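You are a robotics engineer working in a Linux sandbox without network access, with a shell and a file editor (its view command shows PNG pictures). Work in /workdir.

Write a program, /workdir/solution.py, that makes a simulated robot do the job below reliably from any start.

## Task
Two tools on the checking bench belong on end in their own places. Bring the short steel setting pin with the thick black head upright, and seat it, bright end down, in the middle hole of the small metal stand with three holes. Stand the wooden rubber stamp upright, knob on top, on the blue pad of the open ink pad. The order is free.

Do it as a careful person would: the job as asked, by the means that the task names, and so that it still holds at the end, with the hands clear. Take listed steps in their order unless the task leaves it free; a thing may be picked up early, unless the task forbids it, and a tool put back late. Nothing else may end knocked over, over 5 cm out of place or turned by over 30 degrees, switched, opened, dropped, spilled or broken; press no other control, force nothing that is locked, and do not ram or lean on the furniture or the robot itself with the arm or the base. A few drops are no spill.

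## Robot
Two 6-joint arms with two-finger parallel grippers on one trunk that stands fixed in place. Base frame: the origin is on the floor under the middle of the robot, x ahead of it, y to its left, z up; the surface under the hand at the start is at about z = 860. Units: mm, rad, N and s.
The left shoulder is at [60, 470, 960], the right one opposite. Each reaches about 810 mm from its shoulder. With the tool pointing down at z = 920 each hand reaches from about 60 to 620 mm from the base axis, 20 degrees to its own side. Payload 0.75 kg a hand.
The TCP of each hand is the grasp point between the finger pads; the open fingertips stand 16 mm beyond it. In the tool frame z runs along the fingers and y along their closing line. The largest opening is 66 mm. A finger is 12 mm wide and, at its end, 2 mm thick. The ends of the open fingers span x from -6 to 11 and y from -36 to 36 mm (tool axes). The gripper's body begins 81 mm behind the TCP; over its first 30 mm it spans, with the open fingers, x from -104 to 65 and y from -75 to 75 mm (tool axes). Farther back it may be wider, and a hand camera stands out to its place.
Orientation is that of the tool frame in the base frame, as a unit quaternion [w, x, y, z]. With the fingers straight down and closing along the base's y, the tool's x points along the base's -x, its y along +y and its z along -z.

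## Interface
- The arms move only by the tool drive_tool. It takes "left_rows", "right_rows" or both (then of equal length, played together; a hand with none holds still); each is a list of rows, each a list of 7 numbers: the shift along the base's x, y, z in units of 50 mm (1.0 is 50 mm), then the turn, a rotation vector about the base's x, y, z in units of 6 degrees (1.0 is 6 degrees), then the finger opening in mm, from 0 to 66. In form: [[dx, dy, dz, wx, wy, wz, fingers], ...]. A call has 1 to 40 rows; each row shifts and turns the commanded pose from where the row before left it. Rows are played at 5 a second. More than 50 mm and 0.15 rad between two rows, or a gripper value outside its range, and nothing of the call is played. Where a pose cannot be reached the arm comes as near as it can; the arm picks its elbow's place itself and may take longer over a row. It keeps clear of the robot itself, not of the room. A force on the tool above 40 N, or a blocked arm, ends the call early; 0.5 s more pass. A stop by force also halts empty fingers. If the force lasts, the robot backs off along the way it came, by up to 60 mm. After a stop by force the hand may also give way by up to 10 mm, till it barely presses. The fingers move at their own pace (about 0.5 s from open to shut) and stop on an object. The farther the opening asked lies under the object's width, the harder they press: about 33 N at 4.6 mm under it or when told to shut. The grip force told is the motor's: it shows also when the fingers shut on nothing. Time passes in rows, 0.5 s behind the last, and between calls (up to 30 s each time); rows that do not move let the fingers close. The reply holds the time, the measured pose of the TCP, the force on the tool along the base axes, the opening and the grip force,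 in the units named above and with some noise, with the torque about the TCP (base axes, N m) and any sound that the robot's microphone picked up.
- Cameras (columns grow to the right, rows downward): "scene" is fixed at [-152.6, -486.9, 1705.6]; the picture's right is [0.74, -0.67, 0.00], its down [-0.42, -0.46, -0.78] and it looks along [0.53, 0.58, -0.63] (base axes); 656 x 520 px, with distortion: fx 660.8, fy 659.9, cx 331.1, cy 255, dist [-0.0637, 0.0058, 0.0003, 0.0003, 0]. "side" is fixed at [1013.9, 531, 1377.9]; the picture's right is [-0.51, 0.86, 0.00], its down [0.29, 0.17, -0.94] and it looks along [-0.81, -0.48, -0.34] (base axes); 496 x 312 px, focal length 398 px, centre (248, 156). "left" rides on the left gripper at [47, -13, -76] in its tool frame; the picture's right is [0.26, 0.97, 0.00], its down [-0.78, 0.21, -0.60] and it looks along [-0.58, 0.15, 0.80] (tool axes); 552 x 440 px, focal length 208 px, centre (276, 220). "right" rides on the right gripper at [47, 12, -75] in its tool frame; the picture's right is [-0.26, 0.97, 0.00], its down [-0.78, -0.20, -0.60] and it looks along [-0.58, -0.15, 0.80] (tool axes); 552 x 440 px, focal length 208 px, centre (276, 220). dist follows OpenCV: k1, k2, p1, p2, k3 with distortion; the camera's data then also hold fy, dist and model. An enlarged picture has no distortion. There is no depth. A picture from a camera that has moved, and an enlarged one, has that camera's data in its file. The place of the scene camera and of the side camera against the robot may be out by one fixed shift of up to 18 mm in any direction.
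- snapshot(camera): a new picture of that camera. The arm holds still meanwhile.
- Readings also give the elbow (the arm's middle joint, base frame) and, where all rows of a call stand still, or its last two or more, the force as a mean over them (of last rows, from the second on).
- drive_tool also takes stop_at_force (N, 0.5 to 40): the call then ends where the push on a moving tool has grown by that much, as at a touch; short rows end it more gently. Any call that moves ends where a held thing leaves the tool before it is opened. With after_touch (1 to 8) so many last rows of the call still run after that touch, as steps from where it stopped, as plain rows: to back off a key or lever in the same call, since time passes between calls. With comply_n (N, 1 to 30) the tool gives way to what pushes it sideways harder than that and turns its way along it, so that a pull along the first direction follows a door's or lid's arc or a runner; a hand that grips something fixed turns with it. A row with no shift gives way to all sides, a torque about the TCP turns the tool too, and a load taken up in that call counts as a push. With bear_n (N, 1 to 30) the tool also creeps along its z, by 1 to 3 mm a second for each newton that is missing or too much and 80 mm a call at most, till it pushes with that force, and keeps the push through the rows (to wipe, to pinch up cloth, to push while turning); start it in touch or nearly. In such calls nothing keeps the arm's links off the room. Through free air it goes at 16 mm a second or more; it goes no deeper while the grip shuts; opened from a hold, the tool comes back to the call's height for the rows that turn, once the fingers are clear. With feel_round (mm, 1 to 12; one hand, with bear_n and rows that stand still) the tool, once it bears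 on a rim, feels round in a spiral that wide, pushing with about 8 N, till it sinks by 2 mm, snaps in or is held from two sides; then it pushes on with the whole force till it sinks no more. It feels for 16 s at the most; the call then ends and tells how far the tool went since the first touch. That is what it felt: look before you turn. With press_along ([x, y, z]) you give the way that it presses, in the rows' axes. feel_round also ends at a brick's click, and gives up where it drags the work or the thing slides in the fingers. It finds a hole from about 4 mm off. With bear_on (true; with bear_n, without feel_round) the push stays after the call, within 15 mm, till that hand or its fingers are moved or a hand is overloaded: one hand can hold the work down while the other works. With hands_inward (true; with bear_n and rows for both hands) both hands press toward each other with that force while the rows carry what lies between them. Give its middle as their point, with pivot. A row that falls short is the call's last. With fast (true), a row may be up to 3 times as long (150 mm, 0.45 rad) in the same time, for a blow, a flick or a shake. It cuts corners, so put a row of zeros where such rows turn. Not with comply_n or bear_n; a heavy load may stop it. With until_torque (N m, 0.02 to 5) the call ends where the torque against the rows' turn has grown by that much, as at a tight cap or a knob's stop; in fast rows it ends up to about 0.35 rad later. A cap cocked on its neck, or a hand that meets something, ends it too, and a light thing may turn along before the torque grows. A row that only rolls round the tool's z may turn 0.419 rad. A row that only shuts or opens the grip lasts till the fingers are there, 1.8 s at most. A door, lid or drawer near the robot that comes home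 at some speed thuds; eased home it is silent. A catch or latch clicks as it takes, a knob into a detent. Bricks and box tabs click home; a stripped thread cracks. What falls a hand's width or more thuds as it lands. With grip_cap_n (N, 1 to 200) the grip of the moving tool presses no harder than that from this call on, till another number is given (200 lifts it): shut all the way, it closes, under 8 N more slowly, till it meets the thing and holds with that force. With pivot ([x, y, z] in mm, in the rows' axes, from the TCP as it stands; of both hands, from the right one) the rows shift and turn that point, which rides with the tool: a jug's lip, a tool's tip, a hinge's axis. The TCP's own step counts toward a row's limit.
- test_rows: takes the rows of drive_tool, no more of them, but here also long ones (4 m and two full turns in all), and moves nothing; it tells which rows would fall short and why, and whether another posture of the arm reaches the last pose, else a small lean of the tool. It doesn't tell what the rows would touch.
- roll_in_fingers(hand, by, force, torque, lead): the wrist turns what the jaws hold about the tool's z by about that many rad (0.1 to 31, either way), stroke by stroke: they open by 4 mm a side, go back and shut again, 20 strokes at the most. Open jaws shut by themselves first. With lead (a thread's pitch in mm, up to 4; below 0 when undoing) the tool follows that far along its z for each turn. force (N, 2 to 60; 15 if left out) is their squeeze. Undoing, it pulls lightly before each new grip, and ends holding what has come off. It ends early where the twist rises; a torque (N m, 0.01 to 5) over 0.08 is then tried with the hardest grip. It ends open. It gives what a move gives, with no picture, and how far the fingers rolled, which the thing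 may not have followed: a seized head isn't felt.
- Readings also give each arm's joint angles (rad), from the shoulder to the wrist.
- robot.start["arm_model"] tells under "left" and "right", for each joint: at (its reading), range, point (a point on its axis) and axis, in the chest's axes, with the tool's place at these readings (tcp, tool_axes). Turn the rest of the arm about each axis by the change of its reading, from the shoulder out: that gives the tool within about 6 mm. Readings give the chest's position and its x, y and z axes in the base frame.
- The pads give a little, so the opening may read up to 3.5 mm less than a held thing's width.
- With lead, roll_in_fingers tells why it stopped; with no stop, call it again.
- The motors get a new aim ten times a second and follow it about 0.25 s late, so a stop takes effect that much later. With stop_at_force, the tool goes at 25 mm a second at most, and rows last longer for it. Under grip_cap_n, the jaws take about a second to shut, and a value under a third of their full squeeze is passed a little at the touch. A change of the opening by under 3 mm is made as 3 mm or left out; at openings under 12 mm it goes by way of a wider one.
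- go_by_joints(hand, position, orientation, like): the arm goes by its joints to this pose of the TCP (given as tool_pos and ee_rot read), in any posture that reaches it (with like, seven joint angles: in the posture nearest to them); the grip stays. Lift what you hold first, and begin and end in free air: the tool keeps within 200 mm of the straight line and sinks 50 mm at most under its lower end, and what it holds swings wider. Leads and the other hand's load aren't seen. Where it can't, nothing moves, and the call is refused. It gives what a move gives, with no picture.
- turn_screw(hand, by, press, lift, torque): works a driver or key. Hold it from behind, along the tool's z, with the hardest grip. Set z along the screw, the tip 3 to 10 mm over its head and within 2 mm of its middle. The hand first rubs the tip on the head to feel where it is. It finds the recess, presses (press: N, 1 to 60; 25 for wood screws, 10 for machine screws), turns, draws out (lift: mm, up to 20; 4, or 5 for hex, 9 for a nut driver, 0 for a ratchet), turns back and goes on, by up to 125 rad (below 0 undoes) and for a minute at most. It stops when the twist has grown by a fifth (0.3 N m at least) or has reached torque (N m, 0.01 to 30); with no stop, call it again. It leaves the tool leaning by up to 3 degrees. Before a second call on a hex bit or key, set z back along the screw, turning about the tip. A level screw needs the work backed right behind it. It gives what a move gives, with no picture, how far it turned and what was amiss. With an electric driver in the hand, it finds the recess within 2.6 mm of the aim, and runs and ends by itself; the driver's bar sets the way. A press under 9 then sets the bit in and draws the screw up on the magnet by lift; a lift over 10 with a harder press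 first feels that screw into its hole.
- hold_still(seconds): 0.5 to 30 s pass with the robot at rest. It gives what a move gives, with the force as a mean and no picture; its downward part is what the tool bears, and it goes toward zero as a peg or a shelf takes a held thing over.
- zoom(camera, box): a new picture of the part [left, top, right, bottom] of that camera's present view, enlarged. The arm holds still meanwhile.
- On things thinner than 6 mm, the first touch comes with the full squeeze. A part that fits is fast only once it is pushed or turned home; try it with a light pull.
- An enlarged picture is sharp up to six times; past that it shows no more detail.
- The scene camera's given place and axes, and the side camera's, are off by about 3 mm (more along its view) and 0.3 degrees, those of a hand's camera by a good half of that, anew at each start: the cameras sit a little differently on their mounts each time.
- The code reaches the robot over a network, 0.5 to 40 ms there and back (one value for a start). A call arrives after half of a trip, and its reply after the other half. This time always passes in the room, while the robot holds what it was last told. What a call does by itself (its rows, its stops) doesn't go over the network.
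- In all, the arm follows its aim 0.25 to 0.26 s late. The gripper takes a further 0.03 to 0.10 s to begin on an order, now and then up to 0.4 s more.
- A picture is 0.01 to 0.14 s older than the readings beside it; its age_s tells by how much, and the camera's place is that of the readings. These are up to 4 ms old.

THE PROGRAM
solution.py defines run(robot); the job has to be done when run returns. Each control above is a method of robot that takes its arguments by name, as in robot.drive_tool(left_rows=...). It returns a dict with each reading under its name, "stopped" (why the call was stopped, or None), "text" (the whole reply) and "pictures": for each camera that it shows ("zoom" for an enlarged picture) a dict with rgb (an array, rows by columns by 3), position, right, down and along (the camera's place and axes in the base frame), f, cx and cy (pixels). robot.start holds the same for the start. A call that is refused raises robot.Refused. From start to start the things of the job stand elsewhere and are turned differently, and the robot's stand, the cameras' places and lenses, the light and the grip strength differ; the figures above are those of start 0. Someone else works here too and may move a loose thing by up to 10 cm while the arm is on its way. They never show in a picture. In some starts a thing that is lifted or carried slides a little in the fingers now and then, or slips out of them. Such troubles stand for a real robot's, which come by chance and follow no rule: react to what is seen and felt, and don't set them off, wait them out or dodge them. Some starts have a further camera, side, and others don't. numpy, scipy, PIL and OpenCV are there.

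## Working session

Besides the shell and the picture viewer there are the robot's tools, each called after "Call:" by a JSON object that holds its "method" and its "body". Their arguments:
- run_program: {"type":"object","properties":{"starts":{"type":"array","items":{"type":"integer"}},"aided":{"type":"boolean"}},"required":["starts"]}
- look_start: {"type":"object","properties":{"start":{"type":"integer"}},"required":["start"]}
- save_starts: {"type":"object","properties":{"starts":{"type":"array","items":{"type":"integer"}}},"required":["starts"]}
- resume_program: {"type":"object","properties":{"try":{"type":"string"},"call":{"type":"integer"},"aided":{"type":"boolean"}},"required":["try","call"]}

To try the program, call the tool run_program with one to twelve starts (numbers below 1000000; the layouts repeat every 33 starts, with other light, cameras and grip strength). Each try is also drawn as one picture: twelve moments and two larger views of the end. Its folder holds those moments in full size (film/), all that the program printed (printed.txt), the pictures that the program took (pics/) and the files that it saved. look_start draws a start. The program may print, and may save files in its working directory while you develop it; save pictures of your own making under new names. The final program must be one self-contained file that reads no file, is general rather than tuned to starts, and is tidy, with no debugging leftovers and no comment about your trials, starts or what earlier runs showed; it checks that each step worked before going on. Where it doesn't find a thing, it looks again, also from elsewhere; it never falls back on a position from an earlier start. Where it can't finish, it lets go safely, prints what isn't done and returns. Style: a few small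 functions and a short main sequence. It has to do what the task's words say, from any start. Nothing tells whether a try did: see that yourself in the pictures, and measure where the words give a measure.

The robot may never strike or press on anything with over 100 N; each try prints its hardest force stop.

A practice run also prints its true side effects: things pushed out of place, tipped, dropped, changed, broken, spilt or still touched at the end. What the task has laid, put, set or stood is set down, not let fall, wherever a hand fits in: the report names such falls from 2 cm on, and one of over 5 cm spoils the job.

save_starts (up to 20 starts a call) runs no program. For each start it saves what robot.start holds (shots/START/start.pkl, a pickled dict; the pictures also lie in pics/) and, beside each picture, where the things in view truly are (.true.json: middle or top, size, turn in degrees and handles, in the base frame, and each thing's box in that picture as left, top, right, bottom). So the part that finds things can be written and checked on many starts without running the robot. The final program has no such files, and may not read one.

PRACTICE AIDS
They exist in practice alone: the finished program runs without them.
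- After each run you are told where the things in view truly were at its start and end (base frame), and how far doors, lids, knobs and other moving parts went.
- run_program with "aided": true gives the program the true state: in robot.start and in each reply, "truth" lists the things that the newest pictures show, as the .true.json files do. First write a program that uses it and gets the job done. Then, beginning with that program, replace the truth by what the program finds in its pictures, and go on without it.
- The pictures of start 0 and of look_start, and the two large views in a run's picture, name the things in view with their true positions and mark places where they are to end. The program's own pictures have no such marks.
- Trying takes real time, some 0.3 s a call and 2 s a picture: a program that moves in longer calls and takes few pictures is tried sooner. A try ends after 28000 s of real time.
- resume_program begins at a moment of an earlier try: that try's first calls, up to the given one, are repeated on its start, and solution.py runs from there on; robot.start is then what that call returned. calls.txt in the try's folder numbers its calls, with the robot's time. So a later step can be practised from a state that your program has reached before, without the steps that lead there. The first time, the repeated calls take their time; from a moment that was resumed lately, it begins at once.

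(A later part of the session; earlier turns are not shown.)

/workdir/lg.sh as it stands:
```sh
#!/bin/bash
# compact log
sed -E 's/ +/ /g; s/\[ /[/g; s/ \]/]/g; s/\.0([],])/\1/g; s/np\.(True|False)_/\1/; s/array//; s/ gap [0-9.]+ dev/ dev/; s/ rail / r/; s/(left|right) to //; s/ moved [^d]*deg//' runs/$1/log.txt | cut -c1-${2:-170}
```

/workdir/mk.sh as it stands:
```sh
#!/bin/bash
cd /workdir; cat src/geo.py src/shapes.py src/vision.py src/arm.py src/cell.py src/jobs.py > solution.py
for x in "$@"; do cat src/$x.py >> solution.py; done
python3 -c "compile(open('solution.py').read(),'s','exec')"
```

Call:
{"method": "run_program", "body": {"starts": [117,108,111,126], "aided": true}}

```text
start 117: the program ran to its end; ended at 280 s after 183 calls; force stops 0; side effects: none; picture: runs/039_start117/film.png
truly, at the start (base frame, mm): setting pin middle [484.0, -19.0, 871.0], turned -89.0 degrees; middle pin stand hole top [430.0, -170.0, 872.0], turned -90.0 degrees; rubber stamp middle [492.0, 120.0, 897.0], turned -90.0 degrees; ink pad top [343.0, 241.0, 874.0], turned 29.0 degrees; left battery catch middle [650.0, -508.0, 1077.0], turned to 0.0 degrees (shut 0.0, open 50.0); battery pack middle [650.0, -540.0, 1096.0], turned -90.0 degrees; ink pad middle [325.0, 273.0, 868.0], turned 29.0 degrees; right battery catch middle [650.0, -572.0, 1077.0], turned to 0.0 degrees (shut 0.0, open 50.0); scanner switch middle [614.0, -532.0, 905.0], slid to 0.0 (shut 0.0, open 16.0); scanner tool head middle [649.0, -542.0, 965.0], turned -90.0 degrees; left bench drawer middle [398.0, 447.0, 741.0], slid to 0.0 (shut 0.0, open 360.0); pin stand middle [430.0, -170.0, 879.0], turned -90.0 degrees; right bench drawer middle [398.0, -588.0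, 741.0], slid to 0.0 (shut 0.0, open 360.0)
truly, at the end (base frame, mm): setting pin middle [432.0, -170.0, 912.0], turned -113.0 degrees; middle pin stand hole top [431.0, -170.0, 872.0], turned -90.0 degrees; rubber stamp middle [492.0, 120.0, 897.0], turned -90.0 degrees; ink pad top [343.0, 241.0, 874.0], turned 29.0 degrees; pin stand middle [431.0, -170.0, 879.0], turned -90.0 degrees; middle bench drawer middle [398.0, -70.0, 741.0], slid to 0.0 (shut 0.0, open 360.0); ink pad middle [325.0, 273.0, 868.0], turned 29.0 degrees; spare flat rail middle [562.0, 150.0, 895.0], turned -90.0 degrees; left bench drawer middle [398.0, 447.0, 741.0], slid to 0.0 (shut 0.0, open 360.0)
truly, parts that move: left battery catch turns from 0 (shut) to 50 (open) degrees: 0 at the start, 0 to 0 on the way, 0 at the end; right battery catch turns from 0 (shut) to 50 (open) degrees: 0 at the start, 0 to 0 on the way, 0 at the end; scanner switch slides from 0 (shut) to 16 (open) mm: 0 at the start, 0 to 0 on the way, 0 at the end; left bench drawer slides from 0 (shut) to 360 (open) mm: 0 at the start, 0 to 0 on the way, 0 at the end; right bench drawer slides from 0 (shut) to 360 (open) mm: 0 at the start, 0 to 0 on the way, 0 at the end; middle bench drawer slides from 0 (shut) to 360 (open) mm: 0 at the start, 0 to 0 on the way, 0 at the end
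DROP f=0.44 from [394. -73. 937.] tilt 54 slope -3 rail 512.0 -> [87. 19.] 83.0
dropped
DROP f=0.28 from [412. -60. 917.] tilt 57 slope -0 rail 518.0 -> [60. -8.] 83.0
dropped
DROP f=0.67 from [382. -69. 933.] tilt 51 slope 1 rail 519.0 -> [-67. -71.] -48.0
dropped
DROP f=0.11 from [ 349. -134.  913.] tilt 56 slope 0 rail 519.0 -> [-30. -19.] -50.0
dropped
result True

start 108: the program ran to its end; ended at 200 s after 138 calls; force stops 0; side effects: none; picture: runs/039_start108/film.png
truly, at the start (base frame, mm): setting pin middle [534.0, -69.0, 871.0], turned -89.0 degrees; middle pin stand hole top [480.0, -220.0, 872.0], turned -90.0 degrees; rubber stamp middle [524.0, 51.0, 899.0], turned 171.0 degrees; ink pad top [526.0, 133.0, 874.0], turned 75.0 degrees; pin stand middle [480.0, -220.0, 879.0], turned -90.0 degrees; left bench drawer middle [448.0, 397.0, 741.0], slid to 0.0 (shut 0.0, open 360.0)
truly, at the end (base frame, mm): setting pin middle [485.0, -219.0, 912.0], turned -5.0 degrees; middle pin stand hole top [484.0, -220.0, 872.0], turned -90.0 degrees; rubber stamp middle [524.0, 51.0, 899.0], turned 171.0 degrees; ink pad top [526.0, 133.0, 874.0], turned 75.0 degrees; pin stand middle [484.0, -220.0, 879.0], turned -90.0 degrees; middle bench drawer middle [448.0, -120.0, 741.0], slid to 0.0 (shut 0.0, open 360.0); ink pad middle [491.0, 142.0, 868.0], turned 75.0 degrees; spare flat rail middle [612.0, 100.0, 895.0], turned -90.0 degrees; left bench drawer middle [448.0, 397.0, 741.0], slid to 0.0 (shut 0.0, open 360.0)
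truly, parts that move: left bench drawer slides from 0 (shut) to 360 (open) mm: 0 at the start, 0 to 0 on the way, 0 at the end; middle bench drawer slides from 0 (shut) to 360 (open) mm: 0 at the start, 0 to 0 on the way, 0 at the end; scanner switch slides from 0 (shut) to 16 (open) mm: 0 at the start, 0 to 0 on the way, 0 at the end
DROP f=0.90 from [ 428. -104.  922.] tilt 52 slope 1 rail 566.0 -> [-63.  19.] 75.0
dropped
DROP f=0.32 from [ 414. -107.  955.] tilt 9 slope -1 rail 566.0 -> [-58.  -4.] 79.0
dropped
the setting pin is no longer where it was
result True

start 111: the program ran to its end; ended at 343 s after 234 calls; force stops 0; side effects: none; picture: runs/039_start111/film.png
truly, at the start (base frame, mm): setting pin middle [484.0, -119.0, 871.0], turned -89.0 degrees; middle pin stand hole top [430.0, -270.0, 872.0], turned -90.0 degrees; rubber stamp middle [480.0, 19.0, 893.0], turned -91.0 degrees; ink pad top [332.0, 78.0, 874.0], turned -104.0 degrees; pin stand middle [430.0, -270.0, 879.0], turned -90.0 degrees; ink pad middle [367.0, 70.0, 868.0], turned -104.0 degrees; left bench drawer middle [398.0, 347.0, 741.0], slid to 0.0 (shut 0.0, open 360.0)
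truly, at the end (base frame, mm): setting pin middle [432.0, -268.0, 912.0], turned 173.0 degrees; middle pin stand hole top [432.0, -269.0, 872.0], turned -91.0 degrees; rubber stamp middle [480.0, 19.0, 893.0], turned -91.0 degrees; ink pad top [332.0, 78.0, 874.0], turned -104.0 degrees; pin stand middle [432.0, -269.0, 879.0], turned -91.0 degrees; middle bench drawer middle [398.0, -170.0, 741.0], slid to 0.0 (shut 0.0, open 360.0); ink pad middle [367.0, 70.0, 868.0], turned -104.0 degrees; spare flat rail middle [562.0, 50.0, 895.0], turned -90.0 degrees; left bench drawer middle [398.0, 347.0, 741.0], slid to 0.0 (shut 0.0, open 360.0)
truly, parts that move: left bench drawer slides from 0 (shut) to 360 (open) mm: 0 at the start, 0 to 0 on the way, 0 at the end; middle bench drawer slides from 0 (shut) to 360 (open) mm: 0 at the start, 0 to 0 on the way, 0 at the end; left battery catch turns from 0 (shut) to 50 (open) degrees: 0 at the start, 0 to 0 on the way, 0 at the end; scanner switch slides from 0 (shut) to 16 (open) mm: 0 at the start, 0 to 0 on the way, 0 at the end
the right arm stopped short: stopped in row 11 (right hand): the held thing left the tool; the commanded pose is now the measured one
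DROP f=0.23 from [ 404. -130.  912.] tilt 58 slope -0 rail 517.0 -> [14.  2.] -95.0
dropped
DROP f=0.94 from [ 398. -139.  961.] tilt 7 slope 1 rail 517.0 -> [-91.  28.] 69.0
dropped
DROP f=0.41 from [ 361. -119.  965.] tilt 3 slope 2 rail 517.0 -> [ -92. -128.] -39.0
dropped
DROP f=0.74 from [ 430. -265.  951.] tilt 1 slope 0 rail 517.0 -> [-93.   2.] -111.0
dropped
result True

start 126: the program ran to its end; ended at 220 s after 149 calls; force stops 0; side effects: none; picture: runs/039_start126/film.png
truly, at the start (base frame, mm): setting pin middle [534.0, -69.0, 871.0], turned -89.0 degrees; middle pin stand hole top [480.0, -220.0, 872.0], turned -90.0 degrees; rubber stamp middle [542.0, 70.0, 897.0], turned -90.0 degrees; ink pad top [425.0, 279.0, 874.0], turned -140.0 degrees; ink pad middle [448.0, 251.0, 868.0], turned -140.0 degrees; left battery catch middle [700.0, -558.0, 1077.0], turned to 0.0 degrees (shut 0.0, open 50.0); pin stand middle [480.0, -220.0, 879.0], turned -90.0 degrees; battery pack middle [700.0, -590.0, 1096.0], turned -90.0 degrees; right battery catch middle [700.0, -622.0, 1077.0], turned to 0.0 degrees (shut 0.0, open 50.0); left bench drawer middle [448.0, 397.0, 741.0], slid to 0.0 (shut 0.0, open 360.0)
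truly, at the end (base frame, mm): setting pin middle [487.0, -222.0, 912.0], turned -27.0 degrees; middle pin stand hole top [486.0, -223.0, 872.0], turned -93.0 degrees; rubber stamp middle [542.0, 70.0, 897.0], turned -90.0 degrees; ink pad top [425.0, 279.0, 874.0], turned -140.0 degrees; pin stand middle [486.0, -223.0, 879.0], turned -93.0 degrees; middle bench drawer middle [448.0, -120.0, 741.0], slid to 0.0 (shut 0.0, open 360.0); ink pad middle [448.0, 251.0, 868.0], turned -140.0 degrees; spare flat rail middle [612.0, 100.0, 895.0], turned -90.0 degrees; left bench drawer middle [448.0, 397.0, 741.0], slid to 0.0 (shut 0.0, open 360.0)
truly, parts that move: left battery catch turns from 0 (shut) to 50 (open) degrees: 0 at the start, 0 to 0 on the way, 0 at the end; right battery catch turns from 0 (shut) to 50 (open) degrees: 0 at the start, 0 to 0 on the way, 0 at the end; left bench drawer slides from 0 (shut) to 360 (open) mm: 0 at the start, 0 to 0 on the way, 0 at the end; middle bench drawer slides from 0 (shut) to 360 (open) mm: 0 at the start, 0 to 0 on the way, 0 at the end; scanner switch slides from 0 (shut) to 16 (open) mm: 0 at the start, 0 to 0 on the way, 0 at the end
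the right arm stopped short: stopped in row 6 (right hand): the held thing left the tool; the commanded pose is now the measured one
DROP f=0.51 from [ 440. -129.  949.] tilt 53 slope -3 rail 563.0 -> [ -2. -27.] 3.0
dropped
the right arm stopped short: stopped in row 7 (right hand): the held thing left the tool; the commanded pose is now the measured one
the setting pin is no longer where it was
the right arm cannot reach on from here
result True
```

```bash
cd /workdir; ./lg.sh 039_start126 190 | grep -v -E "^left_|^chest|^right_|^t:" | grep -B16 -A12 "cannot reach" | cut -c1-150; ./lg.sh 039_start126 190 | grep -E "stand q" | awk '{print $1,$(NF-6),$(NF-5),$(NF)}' | uniq -f1;  ./lg.sh 039_start108 190 | grep -E "stand q" | awk '{print $1,$(NF-6),$(NF-5),$(NF)}' | uniq -f1
```

```text
[79 120.3] grip right 0 -> 0.0
[80 121.8] grip right 66 -> 66.0
[81 124.8] move [424.4 -106.6 967.6] err [1. 1.5 -2.1] 0.4deg F [-15.9 -24.8 -5.] dev [-1. -5. -8. -4. 2. -0.]
[82 128.9] swing [425.1 -155.1 1010.6] z [17. 0. -98.] q [0.8 0.3 1.3 -0.1 1.4 0.8] err [-1.5 -0.9 -1.] r563.0 dev [12. 49. -46. -22. 44. 15.]
[84 128.9] fit#28 examine g pin q=0.73 c=[433.7 -151.4 869.5] tilt 91 true [435, -155, 871] tilt 90 yaw 0.0
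[84 128.9] CONFIRMED right setting pin False
[84 128.9] COST 4.5
[84 128.9] COST 4.4
[84 128.9] PLAN right 62 direct True
[85 133.5] swing [465.4 -218.2 1019.5] z [17. 0. -98.] q [0.6 0.3 1.3 -0.1 1.4 0.6] err [0.2 0.8 -0.1] r563.0 dev [14. 46. -40. -26. 35. 28.]
[87 133.5] fit#29 examine stand q=0.59 c=[479.9 -217.8 880.] tilt 2 true [481, -221, 879] tilt 0 yaw -90.0
[88 136.1] grip right 52 -> 52.1
[89 140.1] swing [423.6 -100.8 920.7] z [19. -51. -84.] q [1. 0.9 0.7 -0.5 1.9 -0.5] err [2.2 -0.6 -0.] r563.0 dev [-3. -12. 3. 2. -2. 2.]
[90 140.1] fit#30 track g pin q=0.21 c=[436.6 -172.9 876.6] tilt 90 true [434, -213, 871] tilt 90 yaw -4.0
[90 140.1] PRINT the setting pin is no longer where it was
[91 142] grip right 66 -> 66.0
[91 142] PRINT the right arm cannot reach on from here
[92 146.1] swing [419.2 -151.4 1009.1] z [17. 0. -98.] q [0.8 0.3 1.3 -0.1 1.4 0.8] err [-0. 0.4 -0.6] r563.0 dev [12. 54. -53. -22. 49. 11.]
[94 146.1] fit#31 examine g pin q=0.30 c=[423.9 -168.8 909.1] tilt 45 true [434, -213, 871] tilt 90 yaw -4.0
[94 146.1] fit#32 examine g pin q=0.26 c=[444.5 -177. 875.7] tilt 90 true [434, -213, 871] tilt 90 yaw -4.0
[95 146.1] fit#33 examine g pin q=0.35 c=[470.9 -257.9 892.4] tilt 54 true [434, -213, 871] tilt 90 yaw -4.0
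[95 146.1] fit#34 examine g pin q=0.08 c=[510.5 -254.1 879.8] tilt 90 true [434, -213, 871] tilt 90 yaw -4.0
[96 146.1] fit#35 examine g pin q=0.62 c=[430.6 -212.8 863.4] tilt 92 true [434, -213, 871] tilt 90 yaw -4.0
[97 151] swing [416.2 -212.8 1003.] z [17. -0. -98.] q [0.7 0.2 1.5 -0.1 1.3 0.7] err [-2.3 -0. 1.6] r563.0 dev [18. 44. -43. -29. 45. 37.]
[99 151] fit#36 examine g pin q=0.65 c=[433.5 -209.5 868.2] tilt 90 true [434, -213, 871] tilt 90 yaw -4.0
[99 151] CONFIRMED right setting pin False
[99 151] COST 4.2
[99 151] COST 7.8
[99 151] PLAN right 62 direct True
[4 [480, -220, -90.0
[61 [481, -221, -90.0
[125 [486, -224, -93.0
[145 [486, -223, -93.0
[4 [480, -220, -90.0
[124 [481, -220, -90.0
[126 [482, -220, -90.0
[134 [484, -220, -90.0
```

```bash
cd /workdir; ./mk.sh; wc solution.py; awk 'length>130{print FILENAME": "FNR": "length}' solution.py; python3 -m pyflakes solution.py 2>&1 | head; diff <(cat final_a.py.bak) solution.py | head -150
```

```text
 1065  7421 55123 solution.py
solution.py: 661: 134
solution.py: 777: 132
python3.13: No module named pyflakes
18a19
> MID_BENCH = np.array([125, 160])                 # distances from the rail that are well clear of it and of the bench's edge
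135a137
> LID = 55  # how much further than the pad its open lid may reach
560a563,566
>         if thing is PIN and abs(T[2, 2]) > .12:  # from the side, a flat pin looks much like one that is propped up
>             flat = locate(pic, thing, guesses[:len(thing.rests)], 30, firmness(15, (4, 4, 10)))
>             if flat[0] > max(quality - .1, GOOD_FIT[thing]):
>                 quality, T = flat
688a695,711
>     def level_way(self, arm, T):
>         """Joint angles by which to turn the pin round on its way to a pose: low over the open bench, with level fingers.
> 
>         From sloping fingers it would roll a long way if it slipped.
>         """
>         ways = []
>         for place in product(self.rail - MID_BENCH, arm.pose[1, 3] + np.arange(-160, 161, 40), [T[2, 3]]):
>             upright = [tool_pose(place, np.arctan2(-R[0, 1], R[1, 1]) / DEG, 0) for R in (arm.pose, T)]
>             way = arm.joints(np.array([shift(Z * (22 - PIN.height(U @ arm.held))) @ U for U in upright] + [pose(T, place)]))
>             rolls = np.unwrap([arm.joints(np.array([arm.pose, T, T]))[:, 5], way[:, 5]], axis=0)[1]
>             way[:, 5] = rolls.clip(LOWEST[5] + .05, HIGHEST[5] - .05)
>             poses = np.array([arm.forward(q) for q in way])
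>             if min(self.clearance(U, arm.gap, PIN, arm.held) for U in poses) > 15:
>                 ways.append((arm.strain(poses).sum() + norm(place - arm.pose[:3, 3]) / 300, way))
>         cost, way = min(ways, key=first, default=(np.inf, []))
>         return way if cost < np.inf else []
> 
691c714,717
<         self.swing(arm, arm.joints(T))
---
>         slopes = [abs(arm.forward(q)[2, 1]) for q in np.linspace(arm.q, arm.joints(T), 9)]
>         sloping = arm.load is PIN and max(slopes) > max(slopes[0], slopes[-1]) + .2
>         for q in [*(self.level_way(arm, T) if sloping else []), arm.joints(T)]:
>             self.swing(arm, q)
743,744c769,773
< def spare_places(cell, thing):
<     """Poses on free parts of the bench, costed by how well the arm nearest to the target could take the thing from there."""
---
> def spare_places(cell, thing, tilt=0):
>     """Poses on free parts of the bench, costed by how well the arm nearest to the target could take the thing from there.
> 
>     With a tilt, a lying thing has its top raised by so many degrees.
>     """
747,752c776,782
<     for xy in np.array([(cell.rail - x, y) for x in (145, 185, 225) for y in range(-350, 351, 50)]):
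<         if all(norm(other.centre()[:2] - xy) > 2 * other.radius + 50 for other in known_things(thing)):
<             back = shoulder[:2] - xy
<             top = np.append(unit(back), 0) if thing is PIN else np.append(unit(back) / 3, 1)  # where its top had best point
<             places += [thing.resting(R, xy) for R in thing.rests]
<             costs += [3 * max(1 - R[:3, 2] @ top, 0) + ((norm(back) - 470) / 120) ** 2 for R in thing.rests]
---
>     for xy in np.array(list(product(cell.rail - MID_BENCH, range(-350, 351, 35)))):
>         gaps = [norm(other.centre()[:2] - xy) - other.radius - thing.radius - LID * (other is PAD) for other in known_things(thing)]
>         back = shoulder[:2] - xy
>         top = np.append(unit(back), 0) if thing is PIN else np.append(unit(back) / 3, 1)  # where its top had best point
>         cost = ((norm(back) - 470) / 120) ** 2 + (2 - min([50, *gaps]) / 25) ** 2 + tilt / 4
>         places += [thing.resting(turn(np.cross(R[:3, 2], Z) * tilt * DEG) @ R, xy) for R in thing.rests]
>         costs += [cost + 3 * max(1 - R[:3, 2] @ top, 0) for R in thing.rests]
793c823
<     stalls = 0
---
>     shortfall = 0
798,799c828,829
<         miss = norm((apply(inv(arm.pose) @ thing.pose, HOLD) - GRIP) / (2.5, 3, 3))
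<         if miss < 1 or back is None or stalls == 2:
---
>         miss = apply(inv(arm.pose) @ thing.pose, HOLD) - GRIP
>         if norm(miss / (2.5, 3, 3)) < 1 or back is None or shortfall > 7:
801,802c831,836
<         stalls = 0 if arm.move(thing.pose @ grasp @ shift(-Z * back)) else stalls + 1
<     if stalls:
---
>         goal = thing.pose @ grasp @ shift(-Z * back)
>         tips = min(apply(goal, part.points)[:, 2].min() for part in fingers(arm.gap))
>         goal[2, 3] += max(BENCH + thing.height(thing.pose) - 1 - tips, 0)  # no fingertip below what the thing lies on
>         arm.move(goal)
>         shortfall += 0 if back else norm(arm.pose[:3, 3] - goal[:3, 3])
>     if shortfall > 7:
804c838
<     if miss > 3.5:
---
>     if (abs(miss) > (9, 10, 14)).any():
918,919c952,953
<     """Sets the load down on the bench, where it can be taken afresh."""
<     places, costs = spare_places(cell, arm.load)
---
>     """Sets the load down on the bench, where it can be taken afresh; foot first, if the hand keeps it from lying flat."""
>     places, costs = map(np.concatenate, zip(*[spare_places(cell, arm.load, tilt) for tilt in (0, 20, 40)]))
1007,1009c1041,1043
<     """Keeps at it till the thing is in its place, with a new grasp if the same one has failed twice."""
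<     failures = 0
<     for _ in range(8):
---
>     """Keeps at it till the thing is in its place or stays out of sight, with a new grasp if the same one has failed twice."""
>     failures = misses = 0
>     for _ in range(12):
1012a1047,1049
>         misses = misses + 1 if thing.pose is None else 0
>         if misses == 2:
>             break
```

```bash
cd /workdir && ls && awk 'length>130 {print FILENAME": "FNR": "$0}' solution.py src/*.py && cat mk.sh
```

```text
arm0.py
base.py
cell_railviews.py.bak
dv.py
e1.py
e2.py
e3.py
e4.py
e5.py
e6.py
e7.py
e8.py
e9.py
ed.py
exp.py
final_a.py.bak
lg.sh
look108.png
mk.sh
mont.py
pics
pin.sh
runs
shapefit.py
sheet.py
shots
solution.py
solution_011.py.bak
src
src_a.bak
src_v1
src_v2
src_v3
src_v4
src_v5
start0
summ.py
t1.py
t10.py
t11.py
t12.py
t13.py
t14.py
t15.py
t16.py
t17.py
t18.py
t19.py
t2.py
t20.py
t21.py
t22.py
t23.py
t24.py
t25.py
t26.py
t27.py
t28.py
t29.py
t3.py
t30.py
t31.py
t32.py
t33.py
t34.py
t35.py
t36.py
t37.py
t38.py
t39.py
t4.py
t40.py
t41.py
t42.py
t5.py
t6.py
t7.py
t8.py
t9.py
tile.py
u1.py
u10.py
u11.py
u12.py
u13.py
u14.py
u15.py
u2.py
u3.py
u4.py
u5.py
u6.py
u7.py
u8.py
u9.py
v
views.py
vis0.py
solution.py: 661:             marks += [[(self.rail + x, T[1, 3] + y, z) for y in range(-200, 200, 10)] for x, z in ((0, RAIL_TOP), (128, BENCH + 104))]
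solution.py: 777:         gaps = [norm(other.centre()[:2] - xy) - other.radius - thing.radius - LID * (other is PAD) for other in known_things(thing)]
src/cell.py: 160:             marks += [[(self.rail + x, T[1, 3] + y, z) for y in range(-200, 200, 10)] for x, z in ((0, RAIL_TOP), (128, BENCH + 104))]
src/dev.py: 37:     _say(f'  fit#{len(_FITS)} {who} {thing.name[-5:]} q={q:.2f} c={thing.centre(T)} tilt {np.arccos(np.clip(T[2,2],-1,1))/DEG:.0f} moved {thing.centre(T)-thing.centre(guesses[0])} {norm(turn_between(guesses[0],T))/DEG:.0f}deg', d)
src/dev.py: 39:     _FITS.append(dict(pic=p, png=cv2.imencode('.png', pic['rgb'])[1], screens=[([x.points for x in a], b, c) for a, b, c in pic['screens']],
src/dev.py: 40:                       thing=thing.name, guesses=np.array(guesses), span=span, firm=firm, q=q, T=T, who=who, truth=dict(_TRUTH), call=_NOW[1]))
src/dev.py: 47: _wrap(Arm, 'move', lambda r, s, T, *a, **k: f'move{"" if r else "!"} {s.side} to {T[:3,3]} err {s.pose[:3,3]-T[:3,3]} {norm(turn_between(T,s.pose))/DEG:.1f}deg F {np.array(s.robot.last[s.side+"_force"])} gap {s.gap} dev {((s.q-s.command)*1000).round()}')
src/dev.py: 49: _wrap(Cell, 'swing', lambda r, c, s, q: f'swing {s.side} to {s.forward(q)[:3,3]} z {(100*s.forward(q)[:3,2]).round()} q {q} err {s.pose[:3,3]-s.forward(q)[:3,3]} rail {c.rail} dev {((s.q-s.command)*1000).round()}')
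src/dev.py: 63: _wrap(Cell, 'track_load', lambda r, c, arm, *a, **k: f'HELD {r} {apply(arm.held, HOLD)} axis {(100*arm.held[:3,2]).round()} gap {arm.gap}')
src/drop.py: 21:     rows = [[*map(float, (B[:3, 3] - A[:3, 3]) / 50), *map(float, turn_between(A, B) / (6 * DEG)), 0.] for A, B in zip(poses, poses[1:])]
src/drop.py: 30:     print(f'DROP f={f:.2f} from {at.round()} tilt {np.arccos(ax[2])/DEG:.0f} slope {slope:.0f} rail {cell.rail} ->', t and (np.array(t['centre']) - at).round()[:2], t and t.get('yaw'))
src/exp.py: 16:     _print(tag,f't {_NOW[0]:.0f} q {q:.2f} gap {arm.gap} F {arm.robot.last.get(arm.side+"_finger_force")} hold',apply(H,thing.hold),'axis',(100*H[:3,2]).round(),'x',(100*H[:3,0]).round())
src/jobs.py: 48:         gaps = [norm(other.centre()[:2] - xy) - other.radius - thing.radius - LID * (other is PAD) for other in known_things(thing)]
src/moved.py: 5:     if not _RNG: _RNG.append(np.random.default_rng(int(abs(cell.robot.start['right_tool_pos'][1]) * 1e4 + cell.robot.start['pictures']['scene']['rgb'].sum())))
#!/bin/bash
cd /workdir; cat src/geo.py src/shapes.py src/vision.py src/arm.py src/cell.py src/jobs.py > solution.py
for x in "$@"; do cat src/$x.py >> solution.py; done
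python3 -c "compile(open('solution.py').read(),'s','exec')"
```

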